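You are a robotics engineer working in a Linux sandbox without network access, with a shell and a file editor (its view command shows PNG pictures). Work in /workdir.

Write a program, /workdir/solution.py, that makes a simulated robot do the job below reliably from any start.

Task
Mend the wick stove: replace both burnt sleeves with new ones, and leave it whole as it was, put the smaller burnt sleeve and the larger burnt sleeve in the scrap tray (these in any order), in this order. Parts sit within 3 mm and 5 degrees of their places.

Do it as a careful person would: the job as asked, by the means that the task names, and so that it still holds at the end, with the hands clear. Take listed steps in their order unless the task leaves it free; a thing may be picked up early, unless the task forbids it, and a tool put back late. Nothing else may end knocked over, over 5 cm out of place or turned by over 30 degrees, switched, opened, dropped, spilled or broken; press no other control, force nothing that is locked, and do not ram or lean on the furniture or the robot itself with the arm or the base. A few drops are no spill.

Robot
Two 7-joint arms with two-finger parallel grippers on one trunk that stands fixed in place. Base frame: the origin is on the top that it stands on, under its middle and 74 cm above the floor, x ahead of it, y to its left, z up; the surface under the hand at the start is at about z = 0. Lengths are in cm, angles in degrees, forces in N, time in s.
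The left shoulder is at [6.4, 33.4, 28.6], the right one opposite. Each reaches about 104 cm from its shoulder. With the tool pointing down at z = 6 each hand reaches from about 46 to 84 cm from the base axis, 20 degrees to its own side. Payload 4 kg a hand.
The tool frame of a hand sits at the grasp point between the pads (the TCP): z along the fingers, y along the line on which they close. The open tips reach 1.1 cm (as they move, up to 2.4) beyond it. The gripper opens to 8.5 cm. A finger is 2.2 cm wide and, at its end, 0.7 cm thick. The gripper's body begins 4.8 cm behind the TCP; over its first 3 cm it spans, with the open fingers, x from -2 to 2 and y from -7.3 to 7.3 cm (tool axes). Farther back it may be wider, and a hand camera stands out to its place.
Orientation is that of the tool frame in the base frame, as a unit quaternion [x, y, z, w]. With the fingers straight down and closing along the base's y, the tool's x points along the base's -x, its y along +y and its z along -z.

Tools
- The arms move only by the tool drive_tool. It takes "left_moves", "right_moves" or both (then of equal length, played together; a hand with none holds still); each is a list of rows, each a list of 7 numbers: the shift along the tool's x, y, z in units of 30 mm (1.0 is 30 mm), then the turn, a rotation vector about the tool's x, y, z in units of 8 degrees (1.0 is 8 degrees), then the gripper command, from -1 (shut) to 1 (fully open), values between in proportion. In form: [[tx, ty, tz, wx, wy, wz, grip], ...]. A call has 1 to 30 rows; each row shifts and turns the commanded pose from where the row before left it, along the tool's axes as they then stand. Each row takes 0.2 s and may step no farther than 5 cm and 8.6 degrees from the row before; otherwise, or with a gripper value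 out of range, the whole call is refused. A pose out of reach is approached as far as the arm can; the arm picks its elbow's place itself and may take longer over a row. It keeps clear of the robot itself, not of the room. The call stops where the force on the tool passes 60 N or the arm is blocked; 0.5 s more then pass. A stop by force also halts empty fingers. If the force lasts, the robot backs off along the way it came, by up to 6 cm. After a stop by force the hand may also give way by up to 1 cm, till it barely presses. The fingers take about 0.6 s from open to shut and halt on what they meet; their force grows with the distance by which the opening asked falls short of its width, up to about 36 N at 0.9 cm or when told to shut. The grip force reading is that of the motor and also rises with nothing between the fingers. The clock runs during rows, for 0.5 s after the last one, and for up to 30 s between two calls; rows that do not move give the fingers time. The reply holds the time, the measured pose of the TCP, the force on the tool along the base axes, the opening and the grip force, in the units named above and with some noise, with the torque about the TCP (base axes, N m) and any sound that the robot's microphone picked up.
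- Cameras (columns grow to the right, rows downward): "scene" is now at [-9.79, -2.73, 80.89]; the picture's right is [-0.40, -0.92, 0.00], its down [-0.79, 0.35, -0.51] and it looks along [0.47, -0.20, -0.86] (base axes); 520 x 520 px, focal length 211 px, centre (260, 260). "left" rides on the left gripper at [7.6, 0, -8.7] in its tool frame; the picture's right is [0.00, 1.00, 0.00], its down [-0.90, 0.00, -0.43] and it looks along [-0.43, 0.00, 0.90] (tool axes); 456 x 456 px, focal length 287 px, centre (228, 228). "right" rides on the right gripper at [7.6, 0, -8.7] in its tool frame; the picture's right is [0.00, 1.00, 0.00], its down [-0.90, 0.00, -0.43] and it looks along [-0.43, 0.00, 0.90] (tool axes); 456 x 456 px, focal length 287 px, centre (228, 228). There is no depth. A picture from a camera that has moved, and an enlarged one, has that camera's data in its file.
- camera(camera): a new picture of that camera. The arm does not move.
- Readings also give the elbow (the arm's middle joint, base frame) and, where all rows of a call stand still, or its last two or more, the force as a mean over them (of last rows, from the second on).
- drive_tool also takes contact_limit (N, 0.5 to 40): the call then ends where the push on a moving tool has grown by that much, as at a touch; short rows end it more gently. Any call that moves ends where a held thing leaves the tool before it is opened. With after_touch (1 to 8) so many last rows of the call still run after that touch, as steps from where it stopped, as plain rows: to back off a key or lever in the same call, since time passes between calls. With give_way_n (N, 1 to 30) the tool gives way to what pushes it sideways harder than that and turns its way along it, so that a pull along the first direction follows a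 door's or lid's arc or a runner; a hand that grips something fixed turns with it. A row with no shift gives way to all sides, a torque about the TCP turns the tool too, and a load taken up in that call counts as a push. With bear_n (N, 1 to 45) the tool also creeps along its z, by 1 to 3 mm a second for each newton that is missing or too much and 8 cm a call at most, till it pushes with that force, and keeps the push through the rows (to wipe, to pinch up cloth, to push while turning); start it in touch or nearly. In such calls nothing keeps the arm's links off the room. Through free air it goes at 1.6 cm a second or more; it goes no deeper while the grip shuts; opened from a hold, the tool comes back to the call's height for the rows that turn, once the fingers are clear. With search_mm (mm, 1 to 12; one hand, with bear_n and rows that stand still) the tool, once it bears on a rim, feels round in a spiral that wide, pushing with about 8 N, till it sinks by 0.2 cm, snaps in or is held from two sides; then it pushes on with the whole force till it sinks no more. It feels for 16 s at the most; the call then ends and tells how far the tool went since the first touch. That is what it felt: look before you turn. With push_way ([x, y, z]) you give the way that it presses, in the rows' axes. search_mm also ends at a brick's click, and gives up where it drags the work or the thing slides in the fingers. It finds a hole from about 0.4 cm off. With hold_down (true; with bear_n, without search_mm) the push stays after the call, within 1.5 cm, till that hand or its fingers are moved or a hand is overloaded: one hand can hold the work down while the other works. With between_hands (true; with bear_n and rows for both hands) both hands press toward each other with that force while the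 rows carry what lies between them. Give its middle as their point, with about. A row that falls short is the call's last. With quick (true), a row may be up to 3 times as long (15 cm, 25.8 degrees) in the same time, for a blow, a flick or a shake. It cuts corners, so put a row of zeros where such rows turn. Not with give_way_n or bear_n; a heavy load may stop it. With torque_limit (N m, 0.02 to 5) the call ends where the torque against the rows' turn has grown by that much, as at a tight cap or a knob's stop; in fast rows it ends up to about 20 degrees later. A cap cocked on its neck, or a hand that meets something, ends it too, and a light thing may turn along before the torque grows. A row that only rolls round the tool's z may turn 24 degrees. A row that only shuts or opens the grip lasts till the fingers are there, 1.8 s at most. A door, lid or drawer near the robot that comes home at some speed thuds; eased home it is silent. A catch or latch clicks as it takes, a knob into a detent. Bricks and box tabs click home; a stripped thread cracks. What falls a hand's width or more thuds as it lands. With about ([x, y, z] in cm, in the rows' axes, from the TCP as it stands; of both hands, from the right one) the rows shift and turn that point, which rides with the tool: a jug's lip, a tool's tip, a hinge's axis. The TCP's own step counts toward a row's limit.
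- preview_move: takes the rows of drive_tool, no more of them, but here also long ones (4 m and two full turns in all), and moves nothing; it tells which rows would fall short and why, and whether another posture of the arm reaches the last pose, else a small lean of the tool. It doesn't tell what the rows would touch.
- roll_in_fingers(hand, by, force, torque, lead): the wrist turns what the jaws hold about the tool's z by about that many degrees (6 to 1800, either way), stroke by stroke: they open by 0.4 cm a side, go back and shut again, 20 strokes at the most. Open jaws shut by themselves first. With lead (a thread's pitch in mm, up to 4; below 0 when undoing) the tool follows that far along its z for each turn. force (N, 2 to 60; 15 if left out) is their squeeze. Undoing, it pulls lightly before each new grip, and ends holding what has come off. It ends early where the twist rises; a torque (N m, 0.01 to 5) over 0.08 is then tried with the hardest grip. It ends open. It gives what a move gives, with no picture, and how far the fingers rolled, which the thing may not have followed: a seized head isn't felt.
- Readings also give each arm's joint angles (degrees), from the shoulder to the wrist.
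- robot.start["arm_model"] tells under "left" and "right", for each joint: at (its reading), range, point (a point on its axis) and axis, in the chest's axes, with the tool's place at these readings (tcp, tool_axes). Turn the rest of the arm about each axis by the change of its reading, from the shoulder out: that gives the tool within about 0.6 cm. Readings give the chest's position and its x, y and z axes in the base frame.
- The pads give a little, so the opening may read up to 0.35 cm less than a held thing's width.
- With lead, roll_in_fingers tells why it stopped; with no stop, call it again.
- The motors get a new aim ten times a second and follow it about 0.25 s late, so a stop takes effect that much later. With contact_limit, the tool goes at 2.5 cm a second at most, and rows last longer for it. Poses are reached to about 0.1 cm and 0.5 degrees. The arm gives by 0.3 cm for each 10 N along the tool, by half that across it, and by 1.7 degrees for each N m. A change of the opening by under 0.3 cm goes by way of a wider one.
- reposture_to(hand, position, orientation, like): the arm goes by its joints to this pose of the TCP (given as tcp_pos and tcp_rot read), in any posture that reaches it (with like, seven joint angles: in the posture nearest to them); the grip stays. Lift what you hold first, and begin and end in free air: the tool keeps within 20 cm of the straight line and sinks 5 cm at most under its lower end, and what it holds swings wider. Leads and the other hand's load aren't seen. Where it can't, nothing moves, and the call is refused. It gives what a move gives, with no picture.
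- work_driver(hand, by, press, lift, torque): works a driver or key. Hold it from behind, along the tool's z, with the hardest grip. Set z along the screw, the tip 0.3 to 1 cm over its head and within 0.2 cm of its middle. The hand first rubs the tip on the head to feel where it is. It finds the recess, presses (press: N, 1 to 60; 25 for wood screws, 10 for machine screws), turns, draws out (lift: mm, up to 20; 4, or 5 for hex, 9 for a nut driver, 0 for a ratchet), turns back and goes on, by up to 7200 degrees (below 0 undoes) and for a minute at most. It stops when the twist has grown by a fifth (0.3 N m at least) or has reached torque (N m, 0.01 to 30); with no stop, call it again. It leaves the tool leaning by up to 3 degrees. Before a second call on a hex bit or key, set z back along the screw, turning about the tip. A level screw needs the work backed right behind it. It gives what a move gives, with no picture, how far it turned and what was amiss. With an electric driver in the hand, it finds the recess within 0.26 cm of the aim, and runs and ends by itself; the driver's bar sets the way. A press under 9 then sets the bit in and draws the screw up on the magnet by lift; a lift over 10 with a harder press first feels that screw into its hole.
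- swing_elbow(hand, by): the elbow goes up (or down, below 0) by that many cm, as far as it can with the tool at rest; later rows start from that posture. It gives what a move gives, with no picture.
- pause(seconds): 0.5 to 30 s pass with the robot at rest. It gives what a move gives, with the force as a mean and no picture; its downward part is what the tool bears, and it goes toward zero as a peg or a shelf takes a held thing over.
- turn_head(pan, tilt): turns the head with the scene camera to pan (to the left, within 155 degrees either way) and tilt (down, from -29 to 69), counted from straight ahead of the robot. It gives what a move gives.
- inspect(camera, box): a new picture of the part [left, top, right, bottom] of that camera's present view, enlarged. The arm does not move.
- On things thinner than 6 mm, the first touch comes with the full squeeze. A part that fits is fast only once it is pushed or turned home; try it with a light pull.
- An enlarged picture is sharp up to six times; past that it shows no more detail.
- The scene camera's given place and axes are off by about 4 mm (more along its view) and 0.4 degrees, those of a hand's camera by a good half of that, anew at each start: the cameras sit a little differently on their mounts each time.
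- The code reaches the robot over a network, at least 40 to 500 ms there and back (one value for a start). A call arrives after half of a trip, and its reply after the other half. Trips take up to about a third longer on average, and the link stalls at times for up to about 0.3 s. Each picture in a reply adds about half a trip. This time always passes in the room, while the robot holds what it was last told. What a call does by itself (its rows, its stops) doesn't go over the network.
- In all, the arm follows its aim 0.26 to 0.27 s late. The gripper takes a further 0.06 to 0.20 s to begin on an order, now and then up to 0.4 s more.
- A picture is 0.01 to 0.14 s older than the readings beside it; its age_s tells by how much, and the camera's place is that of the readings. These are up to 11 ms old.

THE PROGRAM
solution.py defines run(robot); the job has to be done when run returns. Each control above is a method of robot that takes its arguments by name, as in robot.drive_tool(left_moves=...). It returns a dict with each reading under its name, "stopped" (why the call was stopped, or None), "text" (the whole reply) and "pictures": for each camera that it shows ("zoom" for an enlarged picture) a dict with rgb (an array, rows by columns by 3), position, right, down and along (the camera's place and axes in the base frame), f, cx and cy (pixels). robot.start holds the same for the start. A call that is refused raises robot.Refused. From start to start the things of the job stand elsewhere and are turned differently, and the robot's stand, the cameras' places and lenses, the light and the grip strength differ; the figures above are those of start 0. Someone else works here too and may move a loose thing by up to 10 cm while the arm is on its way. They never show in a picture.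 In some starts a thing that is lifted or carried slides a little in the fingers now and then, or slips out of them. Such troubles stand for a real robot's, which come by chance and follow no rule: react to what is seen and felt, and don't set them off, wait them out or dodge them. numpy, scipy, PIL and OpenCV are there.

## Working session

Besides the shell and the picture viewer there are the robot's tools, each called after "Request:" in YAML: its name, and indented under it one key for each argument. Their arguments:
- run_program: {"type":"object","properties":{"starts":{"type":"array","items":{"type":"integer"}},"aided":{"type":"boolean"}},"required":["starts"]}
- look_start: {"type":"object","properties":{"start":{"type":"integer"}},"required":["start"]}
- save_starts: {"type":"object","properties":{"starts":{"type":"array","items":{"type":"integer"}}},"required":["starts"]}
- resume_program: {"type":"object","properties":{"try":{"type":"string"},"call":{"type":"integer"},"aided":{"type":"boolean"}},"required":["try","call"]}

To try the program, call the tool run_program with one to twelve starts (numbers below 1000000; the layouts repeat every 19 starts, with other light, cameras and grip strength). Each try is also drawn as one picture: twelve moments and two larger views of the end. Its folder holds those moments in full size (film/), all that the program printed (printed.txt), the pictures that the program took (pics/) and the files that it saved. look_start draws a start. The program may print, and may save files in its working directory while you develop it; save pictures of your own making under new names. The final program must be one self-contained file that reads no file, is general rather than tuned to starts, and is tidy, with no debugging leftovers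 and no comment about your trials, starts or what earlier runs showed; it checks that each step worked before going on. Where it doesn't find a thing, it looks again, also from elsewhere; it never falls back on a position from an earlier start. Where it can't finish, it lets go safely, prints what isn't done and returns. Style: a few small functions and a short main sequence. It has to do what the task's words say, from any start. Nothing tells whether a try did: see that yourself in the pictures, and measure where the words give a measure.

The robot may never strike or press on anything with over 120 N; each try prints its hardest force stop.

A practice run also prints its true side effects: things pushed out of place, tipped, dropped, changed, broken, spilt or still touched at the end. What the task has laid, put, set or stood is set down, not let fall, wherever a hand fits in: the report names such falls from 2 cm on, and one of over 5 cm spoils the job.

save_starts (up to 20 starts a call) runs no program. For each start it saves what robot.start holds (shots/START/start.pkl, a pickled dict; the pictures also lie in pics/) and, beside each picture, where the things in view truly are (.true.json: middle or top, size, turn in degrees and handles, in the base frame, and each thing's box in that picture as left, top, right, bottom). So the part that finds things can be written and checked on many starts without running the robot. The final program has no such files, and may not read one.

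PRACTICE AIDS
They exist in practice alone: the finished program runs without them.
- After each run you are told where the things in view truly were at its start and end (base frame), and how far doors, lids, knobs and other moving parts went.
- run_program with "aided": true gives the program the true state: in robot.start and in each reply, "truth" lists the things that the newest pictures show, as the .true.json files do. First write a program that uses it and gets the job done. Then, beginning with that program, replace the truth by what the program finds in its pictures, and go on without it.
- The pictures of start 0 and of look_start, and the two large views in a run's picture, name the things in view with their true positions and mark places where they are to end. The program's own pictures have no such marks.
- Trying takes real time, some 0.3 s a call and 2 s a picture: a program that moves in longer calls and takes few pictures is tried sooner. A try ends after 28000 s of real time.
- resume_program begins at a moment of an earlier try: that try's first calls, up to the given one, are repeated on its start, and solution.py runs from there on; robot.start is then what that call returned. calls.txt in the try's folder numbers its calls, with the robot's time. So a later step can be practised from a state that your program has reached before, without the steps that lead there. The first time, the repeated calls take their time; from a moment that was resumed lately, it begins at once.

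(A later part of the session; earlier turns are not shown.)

```bash
cd /workdir && sed -n 940,1463p solution.py
```

```text
    return place


def triangulate(shape, views, place, eye):
    """The pose in several views of what was sighted at a place from one point."""
    ray = carry(place, [shape.height / 2 * UP])[0] - eye
    rises = np.linspace(-6, 6, 31) if tilt(place) > 0.01 else [0]
    options = np.array([moved(place, rise * ray / ray[2]) for rise in rises])
    scores = np.array([view.agreement(shape, options) for view in views])
    best = (scores ** 2).sum(0).argmax()
    views, place = [views[number] for number in np.argsort(-scores[:, best])[:3]], options[best]
    for _ in range(3):
        place = levelled(shape, refine(views, shape, place, loose=tilt(place) > 0.01)[1])
    return place


def rating(shape, views, place):
    """The agreement of a pose with the two best of several views; resting is likelier than leaning."""
    nudged = np.array([moved(place, nudge) for nudge in product((-0.15, 0, 0.15), repeat=3)])
    scores = sorted(view.agreement(shape, nudged).max() for view in views)
    return np.mean(scores[-2:]) + 0.05 * (min(tilt(place), abs(tilt(place) - shape.overturned)) < 6)


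def possible(bench, thing, place):
    """Whether a thing can be at a place: not sunk in the table or the stove, nor where its twin is."""
    seen = replace(thing, place=place)
    ground = np.interp(norm((seen.points - bench.stove.middle)[:, :2], axis=1), (2.2, 2.6, 9), (8.5, 5, 0))
    if thing in bench.parts and (seen.points[:, 2] < ground - 1).any():
        return False
    return all(norm(seen.middle - other.middle) > 2 for other in bench.standing(thing) if other.shape is thing.shape)


def recognise(bench, thing, views, guesses, region):
    """The rating and pose of what several views together show most like the thing."""
    places = [triangulate(thing.shape, views, place, view.frame[:3, 3])
              for view in views for _, place in sightings(view, thing, guesses, region)[:3]]
    return max(((rating(thing.shape, views, place), place) for place in places if possible(bench, thing, place)),
               key=score_of, default=(0, None))


def identify(bench, thing, views):
    """Place a thing from several views, be it standing, fallen on the table or fallen on the stove."""
    shape, keen = thing.shape, [view.favouring(thing.colour) for view in views]
    table = footprint(CELLS[bench.table]) & (distance_to(bench.table) < shape.radius + 3)
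    litter = distance_to(ndimage.binary_opening(bench.clutter, np.ones((3, 3)))) < shape.radius / 2
    stove, seat = distance_from(bench.stove.middle) < 11, shape.seat
    found = [recognise(bench, thing, views, stances(shape, pose()), table),
             recognise(bench, thing, views, [bench.seat(thing)], stove),
             recognise(bench, thing, keen, tumbles(shape, 0), table & litter)]
    for guesses in (tumbles(shape, 5), tumbles(shape, seat - 4) + tumbles(shape, seat)):
        if max(map(score_of, found)) < 0.7:
            found.append(recognise(bench, thing, keen, guesses, stove))
    places = [place for score, place in found if score > 1.3 * shape.least]
    if places:
        thing.views, place = tuple(views), max(places, key=lambda place: rating(shape, keen, place))
        bench.relocate(thing, place if thing.place is None else shape.turned_like(place, thing.place))
    return bool(places)


def look_round(bench, middle, height):
    """Views of the table to three sides, from as nearly above a point as the arm can go."""
    hand, views = bench.hand, []
    hand.opening, side, out = FULL_OPEN, np.copysign(1, hand.roll_sign * hand.joints[6]), distance_from(hand.shoulder)
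    free = (26 < out) & (out < 92 - height) & (distance_from(hand.other_shoulder) > 33) & (CELLS[..., 0] > 10)
    above = pose(*CELLS[free][distance_from(middle)[free].argmin(), :2], height)
    for turn in (115, 0, -115):
        travel(bench, above @ pose(yaw=hand.bearing(above) + side * turn) @ FLIP)
        views.append(bench.look())
    return views


def search(bench, thing):
    """Look for a thing from above its last place, then from above other parts of the table."""
    places = [(other.middle, 38 if other is thing else 46) for other in (thing, bench.stove) if other.place is not None]
    others = [bench.hand.shoulder + 48 * spokes(angle) for angle in range(-80, 81, 40)]
    places += [(point, 44) for point in sorted(others, key=lambda point: norm(point - places[0][0]))
               if bench.table[distance_from(point) < 12].mean() > 0.5]
    for middle, height in places:
        bench.doubt(middle, height)
        if identify(bench, thing, look_round(bench, middle, height)):
            return
    raise Mishap(f"the {thing.name} is not to be found")


def locate(bench, thing):
    """Look at a thing from above until it is where it was thought to be."""
    for _ in range(4):
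        travel(bench, overhead(bench, grasp_for(bench, thing), 10))
        off = spot(bench, thing, bench.look())
        if off < 2:
            return
        if off == np.inf:
            search(bench, thing)
    raise Mishap(f"the {thing.name} is not where it seemed to be")


# ---------------------------------------------------------------- the first look

def rings_near(view, guess, radius):
    """Poses in which the pan support may show to a camera whose mounting is only roughly known."""
    rough = Thing("pan support", replace(SUPPORT, least=0.25), "iron")
    return [ring for _, ring in sightings(view, rough, [guess], distance_from(guess[:, 3]) < radius)]


def put_together(bench, ring, views):
    """Place the stove and its parts under the pan support, turned so that the filler cap is where it shows."""
    def brassiness(place):
        return sum(sample(view.tints[..., 1], view.project(carry(place, [[FILLER_CAP]]))).item() for view in views)

    bench.stove.place = max(turned(moved(ring, -SUPPORT.seat * UP), 120), key=brassiness)
    for thing in (bench.support, bench.spreader, bench.burnt_small, bench.burnt_large):
        thing.place = bench.seat(thing)


def find_stove(bench, view):
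    """Place the stove and its parts roughly, if the head's view shows the pan support over the brass spreader."""
    for ring in rings_near(view, pose(25, 0, SUPPORT.seat), 65):
        if looks(view.tint(SPREADER, moved(ring, (SPREADER.seat - SUPPORT.seat) * UP)), "brass"):
            put_together(bench, ring, [view])
            bench.note(view)
            return True
    return False


def choose_hand(hands, point):
    """The hand that is nearer to a point; the other one is put out of its way."""
    hand, idle = sorted(hands, key=lambda option: norm(point - option.shoulder))
    idle.stow()
    hand.reading = idle.reading
    return hand


def reconcile(views, rings):
    """The correction of the camera's mounting that makes some sightings of the pan support agree, and its pose."""
    axes, spots = np.array([view.frame[:2, :3] for view in views]), np.array(rings)[:, :2, 3]
    shift = np.linalg.lstsq(np.vstack(axes - axes.mean(0)), (spots.mean(0) - spots).ravel(), rcond=0.3)[0]
    mount, ring = pose(*shift), pose(*(spots + axes @ shift).mean(0), SUPPORT.seat, heading(rings[-1][:, 0]))

    def model(x):
        return [view.frame @ inv(view.frame @ mount @ pose(*x[:6])) @ ring @ pose(*x[6:]) for view in views]

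    for _ in range(3):
        x = fit(views, SUPPORT, model, [0.3, 0.3, 0.3, 0.25, 0.25, 0.25, 1, 1, 0, 3])
        mount, ring = mount @ pose(*x[:6]), ring @ pose(*x[6:])
    return mount, ring


def calibrate(bench):
    """See the pan support from several sides to fix the camera's mounting and the stove's pose; the views that fit."""
    hand, ring, views, rings = bench.hand, bench.support.place, [], []
    side = np.copysign(1, hand.roll_sign * hand.joints[6])
    for turn, aside, height in ((110, 7, 20), (110, -2, 9), (0, -4, 11), (-110, 3, 9)):
        travel(bench, pose(*ring[:3, 3], hand.bearing(ring) + side * turn) @ pose(-1, aside, height) @ FLIP)
        view = bench.look()
        for ring in rings_near(view, ring, 12)[:1]:
            views.append(view)
            rings.append(ring)
    if len(views) < 3:
        return []
    mount, ring = reconcile(views, rings)
    for view in views:
        view.frame = view.frame @ mount
    if min(view.agreement(SUPPORT, ring[None])[0] for view in views) < SUPPORT.least:
        return []
    hand.mount = mount
    put_together(bench, ring, views)
    return views


def find_loose_things(bench, views):
    """Place the tray and the new sleeves, and finish the map of the table."""
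    bench.note(bench.hand.overview())
    for thing in (bench.tray, bench.new_large, bench.new_small):
        if not identify(bench, thing, views):
            search(bench, thing)
    bench.table |= distance_to(bench.taken()) <= 2
    bench.core = footprint(np.array([*(thing.middle for thing in bench.standing()), *bench.hand.shoulders.values()]))


def survey(robot, bench):
    """Find the stove, turning the head if need be; choose a hand, check its camera, and find the other things."""
    hands = [Hand(robot, side) for side in ("left", "right")]
    view = hands[0].overview()
    gaze = view.level(view.centre[None], 0)[0]
    for swing in (30, -30, 0, 0):
        if find_stove(bench, view):
            bench.hand = bench.hand or choose_hand(hands, (gaze + bench.stove.middle) / 2)
            views = calibrate(bench)
            if views:
                middle = (gaze + robot.start[bench.hand.side + "_tcp_pos"]) / 2
                return find_loose_things(bench, views[:1] + look_round(bench, middle, 44))
            bench.hand.retire()
        robot.turn_head(pan=robot.start["head pan, tilt"][0] + swing, tilt=55)
        view = (bench.hand or hands[0]).overview()
    raise Mishap("the stove is not to be found")


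# ---------------------------------------------------------------- picking up

def grasp_for(bench, thing):
    """The best tool pose for gripping a thing; in the stove, the hand keeps between the posts."""
    shape = thing.shape
    places = turned(thing.place, 90 if shape is TRAY else shape.period or 15)
    if bench.in_stove(thing) and not shape.period:
        places = turned(pose(*thing.place[:3, 3], heading(bench.stove.place[:, 0])), 120)
    elif shape in SLEEVES and not thing.level:
        places += turned(shape.flipped(thing.place))
    return easiest(bench, thing, places, shape.grips if thing.level else shape.rescues)


def approach(bench, thing):
    """Bring the open fingers up to the thing, following it if it is moved; the pose to grip it in."""
    for again in range(3):
        bench.hand.opening = FULL_OPEN
        locate(bench, thing)
        grip = inv(thing.place) @ grasp_for(bench, thing)
        bench.hand.opening, aim = thing.opening, thing.place @ grip
        travel(bench, aim @ pose(z=-RUN_UP))
        off = spot(bench, thing, bench.look())
        hidden = again and off == np.inf   # from here only, as it has shown from above once more
        if hidden or off < 0.8 and tilt(inv(aim) @ thing.place @ grip) < 15:
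            return thing.place @ grip
    raise Mishap(f"the {thing.name} does not keep still")


def seize(bench, thing):
    """Close the fingers on the thing."""
    hand, grasp = bench.hand, approach(bench, thing)
    if not thing.level:
        thing.tried += (grasp,)
    hand.settle(grasp @ pose(z=-RUN_UP))
    if hand.feel(grasp):
        hand.settle(grasp)
    elif apart(hand.pose, grasp) > 0.6:
        raise Mishap(f"the fingers met something on their way to the {thing.name}")
    hand.grip(0)
    if not in_fingers(hand, thing):
        raise Mishap(f"the fingers missed the {thing.name}")
    hold = inv(hand.pose) @ thing.place
    if thing.shape in SLEEVES and tilt(FLIP @ hold) > 90:
        hold = thing.shape.flipped(hold)
    spin = heading(hold[1]) + 90
    bench.held, bench.hold = thing, hold @ pose(yaw=spin)
    thing.spin, thing.set_down, thing.views, thing.tried = thing.spin + spin, False, (), ()


def pick(bench, thing):
    """Grip the thing and lift it clear."""
    hand = bench.hand
    seize(bench, thing)
    bench.note(hand.overview())
    if not hand.move(moved(hand.pose, 1.5 * UP), step=0.4, contact_limit=10):
        raise Mishap(f"the {thing.name} does not come free")
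    overhang = TRUNK[:, 0].max() + 3 + thing.shape.radius - norm(thing.middle[:2])
    if thing.middle[2] < 5 and overhang > 0:
        hand.feel(moved(hand.pose, overhang * spokes(heading(thing.middle))))
    check_hold(bench, hand.look())


def in_fingers(hand, thing):
    return -0.4 < hand.gap - thing.width < 0.14


def slides(bench, view, extent):
    """The likeliest poses of the held thing, had it slid and swung in the fingers to some extent."""
    shifts = np.array(list(product(np.arange(-1.2, 1.3, 0.2), [0], np.arange(-0.6, 1.5 + 0.6 * extent, 0.2))))
    hits = []
    for pitch, roll in product(range(-12 * extent, 12 * extent + 1, 3), range(1 - extent, extent, 2)):
        holds = np.array([moved(bench.hold, shift - UP) for shift in shifts])
        places = bench.hand.pose @ pose(z=1, pitch=pitch, roll=roll) @ holds
        scores = view.agreement(bench.held.shape, places)
        hits.append((scores.max(), places[scores.argmax()]))
    return [place for _, place in sorted(hits, key=score_of)[-4:]]


def check_hold(bench, view):
    """Feel that the thing is still in the fingers, and see how it sits there; False if that does not show."""
    hand, thing = bench.hand, bench.held
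    if not in_fingers(hand, thing):
        raise Mishap(f"the {thing.name} is not in the fingers")
    score, place = refine([view], thing.shape, hand.pose @ bench.hold, loose=True)
    found = [(score + 0.06, place)]
    for extent in (1, 5):
        found += [refine([view], thing.shape, place, loose=True) for place in slides(bench, view, extent)]
        score, place = max(found, key=score_of)
        if score > thing.shape.sure:
            break
    if score > thing.shape.least:
        bench.hold = inv(hand.pose) @ place
    return score > thing.shape.least


# ---------------------------------------------------------------- setting down

def resting_tool(bench, place):
    """The tool pose in which the held thing rests at a place, leaning a little if the arm needs that."""
    shape, tool = bench.held.shape, bench.hand.leaned(place @ inv(bench.hold))
    return shape.grounded(tool @ bench.hold, shape.lowest(place)) @ inv(bench.hold)


def hover(bench, places, base):
    """Bring the held thing exactly above the handiest of some places; that place, as last seen."""
    thing = bench.held
    place = easiest(bench, thing, places, [(thing.width, inv(bench.hold))]) @ bench.hold
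    thing.tried += (place @ inv(bench.hold),)
    columns = bench.obstacles()
    below = columns[norm(columns[:, :2] - place[:2, 3], axis=1) < thing.shape.radius, 2]
    lift = ((below - place[2, 3]).max(initial=0) + 2.8 + thing.shape.slack) * UP
    travel(bench, moved(resting_tool(bench, place), lift))
    for _ in range(3):
        view = bench.look()
        if not check_hold(bench, view) and base:
            raise Mishap(f"the {thing.name} sits badly in the fingers")
        if base:
            score, seen = refine([view], base.shape, base.place)
            if score < 0.25:
                raise Mishap(f"the {base.name} is not where it was")
            place = seen @ inv(base.place) @ place
            bench.relocate(base, seen)
        aim = moved(resting_tool(bench, place), lift)
        off = norm((bench.hand.pose - aim) @ [0, 0, -8, 1])
        if off > 3:
            raise Mishap(f"the {thing.name} has shifted on its way")
        bench.hand.settle(aim)
        if off < 0.6:
            break
    return place


def touch_down(hand, tool, play):
    """Go down gently through a tool pose till something bears; how far above it that was."""
    above = moved(tool, (play + 1.3) * UP)
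    if hand.feel(above):
        hand.settle(above)
        for force in (3.5, 7):
            if hand.pose[2, 3] - tool[2, 3] > play:
                hand.move(moved(tool, -(play + 0.6) * UP), step=0.2, contact_limit=force)
    return hand.pose[2, 3] - tool[2, 3]


def lower(bench, place, play):
    """Lower the held thing till it rests at the height of its place; if it catches on a lip, try a little aside."""
    tool = resting_tool(bench, place)
    for aside in (0, *0.1 * spokes(np.arange(0, 360, 120))):
        height = touch_down(bench.hand, moved(tool, aside), play)
        if not (-play - 0.25 < height < max(play, 1.2) and in_fingers(bench.hand, bench.held)):
            break
        if height <= play:
            return
    raise Mishap(f"the {bench.held.name} does not come to rest where it should")


def release(bench, place):
    """Open the fingers and draw them back; a thing that stands on its edge slides down them and settles upright."""
    hand, thing = bench.hand, bench.held
    thing.place = stood(place, thing.shape.lowest(place))
    thing.set_down, thing.tried, bench.held = True, (), None
    hand.grip(thing.opening)
    away = moved(hand.pose, -thing.shape.radius * tilt(place) / 40 * spokes(heading(hand.pose[:, 2])))
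    back = away @ pose(z=-6)
    above = moved(upright(back), (hand.pose[2, 3] + 10 - back[2, 3]) * UP)
    hand.move(*map(hand.leaned, (away, back, above)), step=1.5)


def showing(bench, base):
    """The parts in the stove or the tray that can be seen from above."""
    if base is bench.tray:
        return [part for part in bench.standing(bench.stove, bench.tray) if bench.in_tray(part)]
    return [part for part in bench.stack() if bench.spreader not in bench.stack() or part.shape.seat >= SPREADER.seat]


def put(bench, places, base=None):
    """Set the held thing down at one of some places on a base, let go, and see how things then stand."""
    thing, place = bench.held, hover(bench, places, base)
    lower(bench, place, 0.3 if base is bench.stove else len(thing.tried))
    release(bench, place)
    view = bench.look()
    for other in [base, *showing(bench, base)] if base else [thing]:
        if spot(bench, other, view) > 2 and other is not base:
            locate(bench, other)


def free_places(bench, thing):
    """Places on the bare table with room for a thing and for the hand, the handiest first."""
    hand, room, toll = bench.hand, bench.room() - thing.shape.radius, bench.toll(thing.shape.radius)
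    onward = bench.tray if thing.colour == "rust" else bench.stove
    ways = way_costs(hand.pose[:, 3], toll) + way_costs(onward.middle, toll)
    worth = (0.3 * room.clip(max=8) + room.clip(max=4) + 3 * room.clip(max=2.5) + 0.5 * bench.headroom().clip(max=13)
             - (distance_to(bench.core) - 19).clip(0) + CELLS[..., 0].clip(max=12)
             - (abs(distance_from(hand.shoulder) - 46) - 18).clip(0) - (26 - distance_from(hand.other_shoulder)).clip(0)
             - 0.012 * ways)
    worth[room < 1.5] = -np.inf
    places = []
    while len(places) < 25 and worth.max() > -1e3:
        places.append(pose(*CELLS[np.unravel_index(worth.argmax(), worth.shape)]))
        worth[distance_from(places[-1][:, 3]) < 5] = -np.inf
    if not places:
        raise Mishap("there is no room on the table")
    return places


def askew(bench):
    """Whether the thing is held too crookedly to be put anywhere but on the open table."""
    return tilt(FLIP @ bench.hold) > 25


def set_aside(bench, thing):
    """Stand the held thing on the table, as nearly upright as the hand can turn it."""
    tips = {max(tilt(FLIP @ bench.hold) - lean, 0) for lean in (82, 72, 62)}
    places = free_places(bench, thing)[:None if askew(bench) else 1 + len(thing.tried)]
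    put(bench, [option @ thing.shape.grounded(pose(pitch=tip))
                for tip in tips for place in places for option in turned(place)])


def fit_in(bench, thing):
    """Set the held thing on its seat in the stove; one that came from there, turned as it was if the wrist allows."""
    seat = bench.seat(thing)
    former = thing.shape.turned_like(seat, seat @ pose(yaw=thing.spin))
    restore = thing.shape.brim and not thing.tried and bench.hand.strain(former @ inv(bench.hold)) < 6
    put(bench, [former] if restore else turned(seat, 120), bench.stove)


def scrap(bench, thing):
    """Stand the held sleeve in a free half of the scrap tray."""
    along, across = 7 - thing.shape.radius, 4 - thing.shape.radius
    places = [bench.tray.place @ pose(x, y, TRAY_FLOOR) for x in (-along, along) for y in (-across, 0, across)]
    others = np.vstack([other.points[:, :2] for other in bench.standing(bench.tray)])
    rooms = cdist([place[:2, 3] for place in places], others).min(1).clip(max=thing.shape.radius + 2.5)
    put(bench, [option for place, room in zip(places, rooms) if room == rooms.max() for option in turned(place)],
        bench.tray)


# ---------------------------------------------------------------- the job

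def left_to_do(bench):
    """The steps that are still needed, as pairs of a thing and what to do with it."""
    stack = (bench.new_small, bench.new_large, bench.spreader, bench.support)
    missing = list(dropwhile(lambda part: part.set_down and bench.in_stove(part, play=0.25), stack))
    burnt = [part for part in (bench.burnt_small, bench.burnt_large) if not (part.set_down and bench.in_tray(part))]
    in_the_way = [part for part in bench.standing()
                  if part in missing + burnt and (not part.parked or missing and bench.in_tray(part))]
    return ([(part, set_aside) for part in in_the_way if in_the_way != missing[:1]]
            + [(part, fit_in) for part in missing] + [(part, scrap) for part in burnt])


def take_step(bench, thing, action):
    if not bench.held:
        pick(bench, thing)
    (action if bench.held is thing and not askew(bench) else set_aside)(bench, bench.held)


def draw_back(bench):
    """Draw the hand back after a mishap; the thing that has slipped from it, if any."""
    hand, thing = bench.hand, bench.held
    if thing:
        hand.grip(0)
        if in_fingers(hand, thing):
            hand.move(moved(hand.pose, 2 * UP), step=0.5, contact_limit=10)
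            return None
        thing.place, bench.held = stood(hand.pose @ bench.hold, 0), None
    hand.grip(hand.opening or min(hand.gap + 2, FULL_OPEN))
    hand.move(hand.leaned(moved(hand.pose @ pose(z=-RUN_UP), 3 * UP)), step=1.5)
    return thing


def take_stock(bench, astray):
    """Free the hand, find the thing that has gone astray, and look over the stove and the tray."""
    if bench.held:
        set_aside(bench, bench.held)
    if astray:
        search(bench, astray)
    bench.hand.opening = FULL_OPEN
    for base in (bench.stove, bench.tray):
        locate(bench, base)
        for part in bench.parts:
            if part in showing(bench, base):
                locate(bench, part)


def work(bench):
    """Take the steps one by one till a last look shows that none is left."""
    mishaps, in_a_row, astray, thing = 0, 0, None, None
    for _ in range(40):
        try:
            if astray or in_a_row > 1 or not left_to_do(bench):
                take_stock(bench, astray)
                astray = None
                if not left_to_do(bench):
                    return
            thing, action = left_to_do(bench)[0]
            take_step(bench, thing, action)
            in_a_row, thing = 0, None
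        except (Mishap, bench.hand.robot.Refused):
            mishaps, in_a_row, astray = mishaps + 1, in_a_row + 1, draw_back(bench) or astray
            if in_a_row > 1 and not bench.held:
                astray = astray or thing
            if mishaps > 14 or in_a_row > 4:
                raise


def let_go(bench):
    """Set down whatever is still held, and take the hand clear of everything."""
    hand = bench.hand
    try:
        if bench.held:
            set_aside(bench, bench.held)
    except (Mishap, hand.robot.Refused):
        if bench.held:
            hand.feel(moved(hand.pose, -hand.pose[2, 3] * UP))
            release(bench, hand.pose @ bench.hold)
    hand.rise()


def run(robot):
    bench = Bench()
    try:
        survey(robot, bench)
        work(bench)
    except (Mishap, robot.Refused) as why:
        print("Cannot go on:", why)
    if bench.hand:
        let_go(bench)
    for thing, action in left_to_do(bench):
        print("Not done:", action.__name__.replace("_", " "), "the", thing.name)
```

Request:
run_program:
  starts: [300,301,302,303,304,305,306,307,308,309,310,311]
  aided: false

```text
start 300: the program ran to its end; ended at 477 s after 228 calls; force stops 0; side effects: none; picture: runs/028_start300/film.png
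truly, at the start (base frame, cm): new sleeve middle [40.6, -60.3, 3.4], turned -76.0 degrees; new sleeve middle [49.4, -47.4, 4.2], turned 178.0 degrees; flame spreader middle [12.0, -10.6, 17.6], turned -45.0 degrees; pan support middle [12.7, -9.9, 20.6], turned -45.0 degrees; burnt sleeve middle [12.0, -10.6, 11.9], turned -45.0 degrees; stove scrap top [30.0, -43.7, 0.4], turned 59.0 degrees
truly, at the end (base frame, cm): new sleeve middle [12.0, -10.5, 11.9], turned -30.0 degrees; new sleeve middle [12.1, -10.6, 12.7], turned -167.0 degrees; flame spreader middle [12.1, -10.6, 17.6], turned -45.0 degrees; pan support middle [12.7, -10.0, 20.6], turned -45.0 degrees; burnt sleeve middle [34.5, -40.6, 4.6], turned -75.0 degrees; burnt sleeve middle [28.9, -47.8, 3.8], turned -21.0 degrees; stove scrap top [30.0, -43.7, 0.4], turned 59.0 degrees; scrap tray middle [30.0, -43.7, 1.3], turned 59.0 degrees; leaflet middle [59.4, -23.7, 13.3], turned -39.0 degrees

start 301: the program ran to its end; ended at 459 s after 212 calls; force stops 0; side effects: none; picture: runs/028_start301/film.png
truly, at the start (base frame, cm): new sleeve middle [53.4, -34.0, 3.4], turned 115.0 degrees; new sleeve middle [36.0, -56.4, 4.2], turned -159.0 degrees; flame spreader middle [12.0, -10.6, 17.6], turned -45.0 degrees; pan support middle [12.7, -9.9, 20.6], turned -45.0 degrees; burnt sleeve middle [12.0, -10.6, 11.9], turned -45.0 degrees; stove scrap top [30.3, -32.5, 0.4], turned -16.0 degrees; leaflet middle [61.2, -12.5, 13.3], turned -47.0 degrees
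truly, at the end (base frame, cm): new sleeve middle [12.0, -10.5, 11.9], turned 117.0 degrees; flame spreader middle [12.0, -10.6, 17.6], turned -45.0 degrees; pan support middle [12.7, -9.8, 20.6], turned -45.0 degrees; burnt sleeve middle [36.0, -31.9, 4.6], turned -46.0 degrees; burnt sleeve middle [26.7, -30.4, 3.8], turned 92.0 degrees; stove scrap top [30.3, -32.5, 0.4], turned -17.0 degrees; scrap tray middle [30.3, -32.5, 1.3], turned -17.0 degrees; leaflet middle [61.2, -12.5, 13.3], turned -47.0 degrees

start 302: the program ran to its end; ended at 498 s after 237 calls; force stops 0; side effects: none; picture: runs/028_start302/film.png
truly, at the start (base frame, cm): new sleeve middle [33.0, -47.4, 3.4], turned -123.0 degrees; new sleeve middle [56.0, -55.6, 4.2], turned 153.0 degrees; flame spreader middle [12.0, -10.6, 17.6], turned -45.0 degrees; pan support middle [12.7, -9.9, 20.6], turned -45.0 degrees; burnt sleeve middle [12.0, -10.6, 11.9], turned -45.0 degrees; stove scrap top [34.7, -21.1, 0.4], turned 100.0 degrees; leaflet middle [64.0, -14.9, 13.3], turned -47.0 degrees; scrap tray middle [34.7, -21.1, 1.3], turned 100.0 degrees
truly, at the end (base frame, cm): new sleeve middle [12.1, -10.6, 11.9], turned -121.0 degrees; new sleeve middle [12.0, -10.6, 12.7], turned 157.0 degrees; flame spreader middle [12.1, -10.6, 17.6], turned -43.0 degrees; pan support middle [12.7, -10.0, 20.6], turned -45.0 degrees; burnt sleeve middle [37.7, -25.5, 4.6], turned -34.0 degrees; burnt sleeve middle [34.2, -17.2, 3.8], turned -79.0 degrees; stove scrap top [34.7, -21.1, 0.4], turned 100.0 degrees; scrap tray middle [34.7, -21.1, 1.3], turned 100.0 degrees; leaflet middle [64.0, -14.9, 13.3], turned -47.0 degrees; wick stove body middle [11.9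, -10.7, 10.4], turned -45.0 degrees

start 303: the program ran to its end; ended at 520 s after 217 calls; force stops 0; side effects: none; picture: runs/028_start303/film.png
truly, at the start (base frame, cm): new sleeve middle [10.0, 2.3, 3.4], turned -135.0 degrees; new sleeve middle [17.1, -3.8, 4.2], turned -17.0 degrees; flame spreader middle [38.9, 37.5, 17.6], turned -135.0 degrees; pan support middle [39.6, 36.8, 20.6], turned -135.0 degrees; burnt sleeve middle [38.9, 37.5, 12.7], turned -135.0 degrees; burnt sleeve middle [38.9, 37.5, 11.9], turned -135.0 degrees; stove scrap top [24.3, 16.1, 0.4], turned -159.0 degrees; leaflet middle [41.0, -2.7, 13.3], turned -138.0 degrees; wick stove body middle [38.7, 37.6, 10.4], turned -135.0 degrees; scrap tray middle [24.3, 16.1, 1.3], turned -159.0 degrees
truly, at the end (base frame, cm): new sleeve middle [38.9, 37.6, 11.9], turned -134.0 degrees; flame spreader middle [38.9, 37.5, 17.6], turned -137.0 degrees; pan support middle [39.6, 36.8, 20.6], turned -135.0 degrees; burnt sleeve middle [28.2, 20.0, 4.6], turned -148.0 degrees; burnt sleeve middle [20.9, 13.7, 3.8], turned -113.0 degrees; stove scrap top [24.3, 16.1, 0.4], turned -159.0 degrees; scrap tray middle [24.3, 16.1, 1.3], turned -159.0 degrees; leaflet middle [41.0, -2.7, 13.3], turned -138.0 degrees; wick stove body middle [38.8, 37.6, 10.4], turned -135.0 degrees

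start 304: the program ran to its end; ended at 542 s after 249 calls; force stops 0; side effects: none; picture: runs/028_start304/film.png
truly, at the start (base frame, cm): new sleeve middle [63.6, -35.0, 3.4], turned 158.0 degrees; new sleeve middle [38.3, -52.7, 4.2], turned 116.0 degrees; flame spreader middle [12.0, -10.6, 17.6], turned -45.0 degrees; pan support middle [12.7, -9.9, 20.6], turned -45.0 degrees; burnt sleeve middle [12.0, -10.6, 11.9], turned -45.0 degrees; stove scrap top [32.9, -24.7, 0.4], turned -177.0 degrees; leaflet middle [49.2, -6.3, 13.3], turned -48.0 degrees
truly, at the end (base frame, cm): new sleeve middle [12.1, -10.6, 11.9], turned -139.0 degrees; new sleeve middle [12.1, -10.7, 12.7], turned 118.0 degrees; flame spreader middle [12.1, -10.6, 17.6], turned -45.0 degrees; pan support middle [12.7, -9.8, 20.6], turned -45.0 degrees; burnt sleeve middle [37.8, -26.7, 4.6], turned -43.0 degrees; burnt sleeve middle [28.8, -24.8, 3.8], turned 4.0 degrees; stove scrap top [32.9, -24.7, 0.4], turned -177.0 degrees; scrap tray middle [32.9, -24.7, 1.3], turned -177.0 degrees; leaflet middle [49.2, -6.3, 13.3], turned -48.0 degrees; wick stove body middle [11.9, -10.7, 10.4], turned -45.0 degrees

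start 305: the program ran to its end; ended at 489 s after 230 calls; force stops 0; side effects: none; picture: runs/028_start305/film.png
truly, at the start (base frame, cm): new sleeve middle [36.3, -56.5, 3.4], turned 1.0 degrees; new sleeve middle [36.8, -21.2, 4.2], turned 97.0 degrees; flame spreader middle [12.0, -10.6, 17.6], turned -45.0 degrees; pan support middle [12.7, -9.9, 20.6], turned -45.0 degrees; burnt sleeve middle [12.0, -10.6, 11.9], turned -45.0 degrees; stove scrap top [60.4, -45.5, 0.4], turned 100.0 degrees
truly, at the end (base frame, cm): new sleeve middle [12.0, -10.6, 11.9], turned -7.0 degrees; new sleeve middle [12.0, -10.6, 12.7], turned 64.0 degrees; flame spreader middle [12.0, -10.5, 17.6], turned -45.0 degrees; pan support middle [12.7, -9.9, 20.6], turned -45.0 degrees; burnt sleeve middle [57.3, -40.9, 4.6], turned -53.0 degrees; burnt sleeve middle [61.1, -49.1, 3.8], turned -82.0 degrees; stove scrap top [60.4, -45.5, 0.4], turned 100.0 degrees; scrap tray middle [60.4, -45.5, 1.3], turned 100.0 degrees; leaflet middle [64.1, -16.6, 13.3], turned -43.0 degrees

start 306: the program ran to its end; ended at 479 s after 242 calls; force stops 0; side effects: none; picture: runs/028_start306/film.png
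truly, at the start (base frame, cm): new sleeve middle [30.7, -22.4, 3.4], turned -48.0 degrees; new sleeve middle [41.9, -58.8, 4.2], turned 105.0 degrees; flame spreader middle [12.0, -10.6, 17.6], turned -45.0 degrees; pan support middle [12.7, -9.9, 20.6], turned -45.0 degrees; burnt sleeve middle [12.0, -10.6, 11.9], turned -45.0 degrees; stove scrap top [43.5, -37.1, 0.4], turned -59.0 degrees
truly, at the end (base frame, cm): new sleeve middle [12.1, -10.7, 11.9], turned -48.0 degrees; flame spreader middle [11.9, -10.5, 17.6], turned -44.0 degrees; pan support middle [12.7, -9.8, 20.6], turned -45.0 degrees; burnt sleeve middle [44.0, -42.4, 4.6], turned -47.0 degrees; burnt sleeve middle [41.4, -33.7, 3.8], turned -65.0 degrees; stove scrap top [43.5, -37.1, 0.4], turned -59.0 degrees; scrap tray middle [43.5, -37.1, 1.3], turned -59.0 degrees; leaflet middle [63.3, -16.6, 13.3], turned -52.0 degrees

start 307: the program ran to its end; ended at 505 s after 239 calls; force stops 0; side effects: none; picture: runs/028_start307/film.png
truly, at the start (base frame, cm): new sleeve middle [27.1, -21.6, 3.4], turned 91.0 degrees; new sleeve middle [40.1, -56.6, 4.2], turned 51.0 degrees; flame spreader middle [12.0, -10.6, 17.6], turned -45.0 degrees; pan support middle [12.7, -9.9, 20.6], turned -45.0 degrees; burnt sleeve middle [12.0, -10.6, 11.9], turned -45.0 degrees; stove scrap top [36.2, -35.6, 0.4], turned -150.0 degrees; scrap tray middle [36.2, -35.6, 1.3], turned -150.0 degrees
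truly, at the end (base frame, cm): new sleeve middle [12.0, -10.6, 11.9], turned 90.0 degrees; flame spreader middle [12.0, -10.6, 17.6], turned -45.0 degrees; pan support middle [12.7, -9.9, 20.6], turned -45.0 degrees; burnt sleeve middle [32.7, -39.7, 4.6], turned -48.0 degrees; burnt sleeve middle [39.9, -33.6, 3.8], turned -34.0 degrees; stove scrap top [36.2, -35.6, 0.4], turned -150.0 degrees; scrap tray middle [36.2, -35.6, 1.3], turned -150.0 degrees

start 308: the program ran to its end; ended at 466 s after 220 calls; force stops 0; side effects: none; picture: runs/028_start308/film.png
truly, at the start (base frame, cm): new sleeve middle [60.0, -39.6, 3.4], turned 119.0 degrees; new sleeve middle [34.4, -19.8, 4.2], turned 39.0 degrees; flame spreader middle [12.0, -10.6, 17.6], turned -45.0 degrees; pan support middle [12.7, -9.9, 20.6], turned -45.0 degrees; burnt sleeve middle [12.0, -10.6, 11.9], turned -45.0 degrees; stove scrap top [32.6, -37.8, 0.4], turned -136.0 degrees; leaflet middle [59.0, -11.1, 13.3], turned -44.0 degrees; scrap tray middle [32.6, -37.8, 1.3], turned -136.0 degrees
truly, at the end (base frame, cm): new sleeve middle [12.1, -10.6, 11.9], turned 116.0 degrees; new sleeve middle [12.0, -10.6, 12.7], turned 40.0 degrees; flame spreader middle [12.1, -10.6, 17.6], turned -44.0 degrees; pan support middle [12.6, -9.9, 20.6], turned -45.0 degrees; burnt sleeve middle [37.4, -35.5, 4.6], turned -44.0 degrees; burnt sleeve middle [29.7, -40.7, 3.8], turned -70.0 degrees; stove scrap top [32.6, -37.8, 0.4], turned -136.0 degrees; scrap tray middle [32.6, -37.8, 1.3], turned -136.0 degrees; leaflet middle [59.0, -11.1, 13.3], turned -44.0 degrees

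start 309: the program ran to its end; ended at 500 s after 222 calls; force stops 0; side effects: none; picture: runs/028_start309/film.png
truly, at the start (base frame, cm): new sleeve middle [45.0, -42.3, 3.4], turned -31.0 degrees; new sleeve middle [53.9, -36.9, 4.2], turned -123.0 degrees; flame spreader middle [12.0, -10.6, 17.6], turned -45.0 degrees; pan support middle [12.7, -9.9, 20.6], turned -45.0 degrees; burnt sleeve middle [12.0, -10.6, 11.9], turned -45.0 degrees; stove scrap top [31.0, -30.1, 0.4], turned 84.0 degrees; scrap tray middle [31.0, -30.1, 1.3], turned 84.0 degrees; leaflet middle [53.7, -6.6, 13.3], turned -45.0 degrees
truly, at the end (base frame, cm): new sleeve middle [12.0, -10.6, 11.9], turned -15.0 degrees; new sleeve middle [12.0, -10.6, 12.7], turned -111.0 degrees; flame spreader middle [12.0, -10.6, 17.6], turned -46.0 degrees; pan support middle [12.8, -9.8, 20.6], turned -45.0 degrees; burnt sleeve middle [32.7, -35.4, 4.6], turned -53.0 degrees; burnt sleeve middle [31.5, -25.9, 3.8], turned 39.0 degrees; stove scrap top [31.0, -30.1, 0.4], turned 84.0 degrees; scrap tray middle [31.0, -30.1, 1.3], turned 84.0 degrees; leaflet middle [53.7, -6.6, 13.3], turned -45.0 degrees

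start 310: the program ran to its end; ended at 450 s after 215 calls; force stops 0; side effects: none; picture: runs/028_start310/film.png
truly, at the start (base frame, cm): new sleeve middle [43.3, -21.1, 3.4], turned -49.0 degrees; new sleeve middle [40.5, -41.3, 4.2], turned 150.0 degrees; flame spreader middle [12.0, -10.6, 17.6], turned -45.0 degrees; pan support middle [12.7, -9.9, 20.6], turned -45.0 degrees; burnt sleeve middle [12.0, -10.6, 11.9], turned -45.0 degrees; stove scrap top [29.4, -30.0, 0.4], turned 6.0 degrees; leaflet middle [62.3, -15.5, 13.3], turned -50.0 degrees; wick stove body middle [11.9, -10.7, 10.4], turned -45.0 degrees; scrap tray middle [29.4, -30.0, 1.3], turned 6.0 degrees
truly, at the end (base frame, cm): new sleeve middle [12.0, -10.6, 11.9], turned 27.0 degrees; new sleeve middle [12.0, -10.5, 12.7], turned 151.0 degrees; flame spreader middle [12.0, -10.6, 17.6], turned -44.0 degrees; pan support middle [12.6, -10.0, 20.6], turned -45.0 degrees; burnt sleeve middle [34.7, -31.3, 4.6], turned -40.0 degrees; burnt sleeve middle [25.2, -29.4, 3.8], turned -67.0 degrees; stove scrap top [29.4, -30.0, 0.4], turned 6.0 degrees; scrap tray middle [29.4, -30.0, 1.3], turned 6.0 degrees; leaflet middle [62.3, -15.5, 13.3], turned -50.0 degrees; wick stove body middle [11.9, -10.7, 10.4], turned -45.0 degrees

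start 311: the program ran to its end; ended at 543 s after 232 calls; force stops 0; side effects: none; picture: runs/028_start311/film.png
truly, at the start (base frame, cm): new sleeve middle [51.8, -35.3, 3.4], turned 69.0 degrees; new sleeve middle [47.0, -59.5, 4.2], turned 37.0 degrees; flame spreader middle [12.0, -10.6, 17.6], turned -45.0 degrees; pan support middle [12.7, -9.9, 20.6], turned -45.0 degrees; burnt sleeve middle [12.0, -10.6, 12.7], turned -45.0 degrees; burnt sleeve middle [12.0, -10.6, 11.9], turned -45.0 degrees; stove scrap top [28.6, -36.5, 0.4], turned -114.0 degrees; leaflet middle [51.3, -6.4, 13.3], turned -45.0 degrees
truly, at the end (base frame, cm): new sleeve middle [12.0, -10.6, 11.9], turned 69.0 degrees; new sleeve middle [12.1, -10.7, 12.7], turned 69.0 degrees; flame spreader middle [12.0, -10.6, 17.6], turned -45.0 degrees; pan support middle [12.7, -9.9, 20.6], turned -45.0 degrees; burnt sleeve middle [32.6, -32.5, 4.6], turned -54.0 degrees; burnt sleeve middle [27.7, -40.3, 3.8], turned -7.0 degrees; stove scrap top [28.6, -36.5, 0.4], turned -114.0 degrees; scrap tray middle [28.6, -36.5, 1.3], turned -114.0 degrees; leaflet middle [51.3, -6.4, 13.3], turned -45.0 degrees; wick stove body middle [11.9, -10.7, 10.4], turned -45.0 degrees
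```

```bash
cd /workdir && for s in 300 301 302 303 304 305 306 307 308 309 310 311; do echo "== $s printed: [$(cat runs/028_start$s/printed.txt)] pics: $(ls runs/028_start$s/pics/*.png | wc -l)"; done; ls runs/028_start301 runs/028_start301/film; head -30 runs/028_start301/calls.txt; tail -5 runs/028_start301/calls.txt; ls runs/028_start301/pics | head -20
```

```text
== 300 printed: [] pics: 80
== 301 printed: [] pics: 78
== 302 printed: [] pics: 80
== 303 printed: [] pics: 78
== 304 printed: [] pics: 79
== 305 printed: [] pics: 79
== 306 printed: [] pics: 79
== 307 printed: [] pics: 80
== 308 printed: [] pics: 79
== 309 printed: [] pics: 78
== 310 printed: [] pics: 78
== 311 printed: [] pics: 87
runs/028_start301:
calls.txt
film
film.png
pics
printed.txt
solution.py

runs/028_start301/film:
00_0s.png
01_50s.png
02_73s.png
03_110s.png
04_138s.png
05_172s.png
06_203s.png
07_240s.png
08_292s.png
09_338s.png
10_392s.png
11_459s.png
1 0.1 s camera
2 37.2 s drive_tool
3 44.0 s drive_tool
4 46.0 s drive_tool
5 46.1 s camera
6 50.0 s drive_tool
7 51.6 s swing_elbow
8 51.7 s camera
9 58.5 s drive_tool
10 58.6 s camera
11 64.8 s drive_tool
12 64.9 s camera
13 73.2 s drive_tool
14 73.3 s camera
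15 78.1 s drive_tool
16 78.1 s camera
17 82.9 s drive_tool
18 83.0 s camera
19 83.1 s camera
20 104.3 s drive_tool
21 104.5 s camera
22 106.6 s drive_tool
23 106.6 s camera
24 109.9 s drive_tool
25 111.7 s drive_tool
26 111.8 s camera
27 113.5 s drive_tool
28 113.6 s camera
29 121.0 s drive_tool
30 121.1 s camera
208 447.2 s drive_tool
209 447.3 s camera
210 450.4 s drive_tool
211 450.5 s camera
212 459.1 s drive_tool
000_left.json
000_left.png
000_right.json
000_right.png
000_scene.json
000_scene.png
001_scene.json
001_scene.png
007_right.json
007_right.png
011_right.json
011_right.png
014_right.json
014_right.png
017_right.json
017_right.png
020_right.json
020_right.png
022_right.json
022_right.png
```

View /workdir/runs/028_start301/film.png

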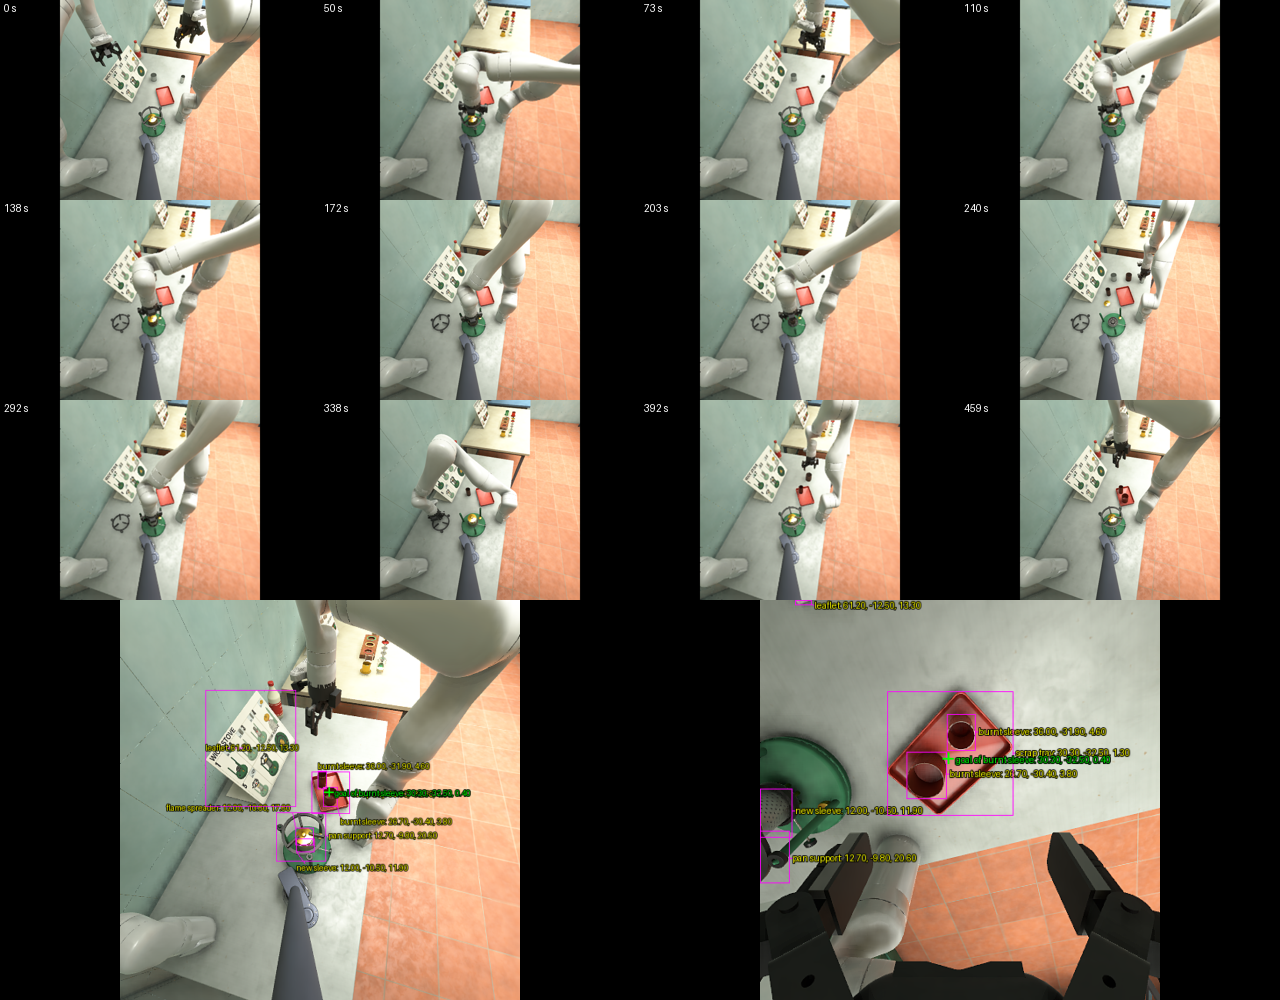

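```bash
cd /workdir && cat > dev/sheet.py <<'E'
import sys, glob, os
from PIL import Image, ImageDraw
def sheet(files, out, cols, size):
    rows=(len(files)+cols-1)//cols
    im=Image.new('RGB',(cols*size,rows*size))
    d=ImageDraw.Draw(im)
    for i,f in enumerate(files):
        im.paste(Image.open(f).convert('RGB').resize((size,size),Image.LANCZOS),((i%cols)*size,(i//cols)*size))
        t=f.split('/')[1][9:]+' '+os.path.basename(f)[:3]
        d.rectangle([(i%cols)*size,(i//cols)*size,(i%cols)*size+50,(i//cols)*size+12],fill=(0,0,0))
        d.text(((i%cols)*size+2,(i//cols)*size),t,fill=(255,255,0))
    im.save(out)
def pics(run):
    return [f for f in sorted(glob.glob(f'runs/{run}/pics/*.png')) if not os.path.basename(f).startswith('000')]
if __name__=='__main__':
    run=sys.argv[1]; a,b=int(sys.argv[2]),int(sys.argv[3])
    fs=[f for f in pics(run) if a<=int(os.path.basename(f)[:3])<=b]
    sheet(fs,sys.argv[4],int(sys.argv[5]),int(sys.argv[6]))
E
python - <<'E'
import sys; sys.path.insert(0,'dev')
from sheet import *
out=[]
for s in range(300,312):
    fs=pics(f'028_start{s}')
    sc=[i for i,f in enumerate(fs) if 'scene' in f]
    print(s,[b-a for a,b in zip(sc,sc[1:]+[len(fs)])],[os.path.basename(fs[i])[:3] for i in sc])
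    out.append(fs[sc[-4]-3])
sheet(out,'/tmp/inner028.png',4,340)
E
python dev/sheet.py 028_start311 0 999 /tmp/all311.png 11 150
```

```text
300 [8, 3, 7, 6, 6, 6, 6, 6, 7, 6, 6, 10] ['001', '025', '035', '059', '079', '100', '122', '146', '169', '191', '210', '230']
301 [8, 3, 6, 6, 6, 6, 6, 6, 6, 6, 6, 10] ['001', '026', '035', '055', '074', '095', '115', '134', '156', '173', '193', '211']
302 [8, 3, 6, 7, 7, 6, 6, 6, 6, 6, 6, 10] ['001', '026', '035', '059', '081', '106', '128', '153', '174', '197', '222', '241']
303 [8, 3, 6, 6, 6, 6, 6, 6, 6, 6, 6, 10] ['001', '024', '034', '057', '078', '099', '122', '144', '167', '185', '203', '221']
304 [8, 3, 6, 6, 6, 6, 6, 6, 7, 6, 6, 10] ['001', '024', '034', '064', '089', '113', '135', '158', '180', '211', '236', '256']
305 [8, 3, 6, 6, 6, 6, 6, 6, 7, 6, 6, 10] ['001', '025', '035', '057', '076', '098', '119', '143', '168', '188', '208', '228']
306 [8, 3, 6, 6, 6, 6, 6, 6, 7, 6, 6, 10] ['001', '025', '035', '059', '080', '106', '130', '154', '177', '202', '222', '246']
307 [8, 3, 6, 6, 6, 7, 7, 6, 6, 6, 6, 10] ['001', '026', '036', '058', '078', '105', '129', '170', '191', '209', '230', '248']
308 [8, 3, 6, 6, 7, 6, 6, 6, 6, 6, 6, 10] ['001', '023', '034', '057', '079', '104', '125', '145', '167', '187', '205', '223']
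309 [8, 3, 6, 6, 6, 6, 6, 6, 6, 6, 6, 10] ['001', '025', '034', '056', '074', '096', '120', '142', '162', '183', '204', '226']
310 [8, 3, 6, 6, 6, 6, 6, 6, 6, 6, 6, 10] ['001', '026', '036', '056', '074', '097', '117', '138', '159', '179', '196', '216']
311 [8, 3, 6, 6, 6, 6, 9, 6, 6, 6, 6, 6, 10] ['001', '026', '035', '059', '078', '097', '118', '145', '162', '181', '200', '218', '236']
```

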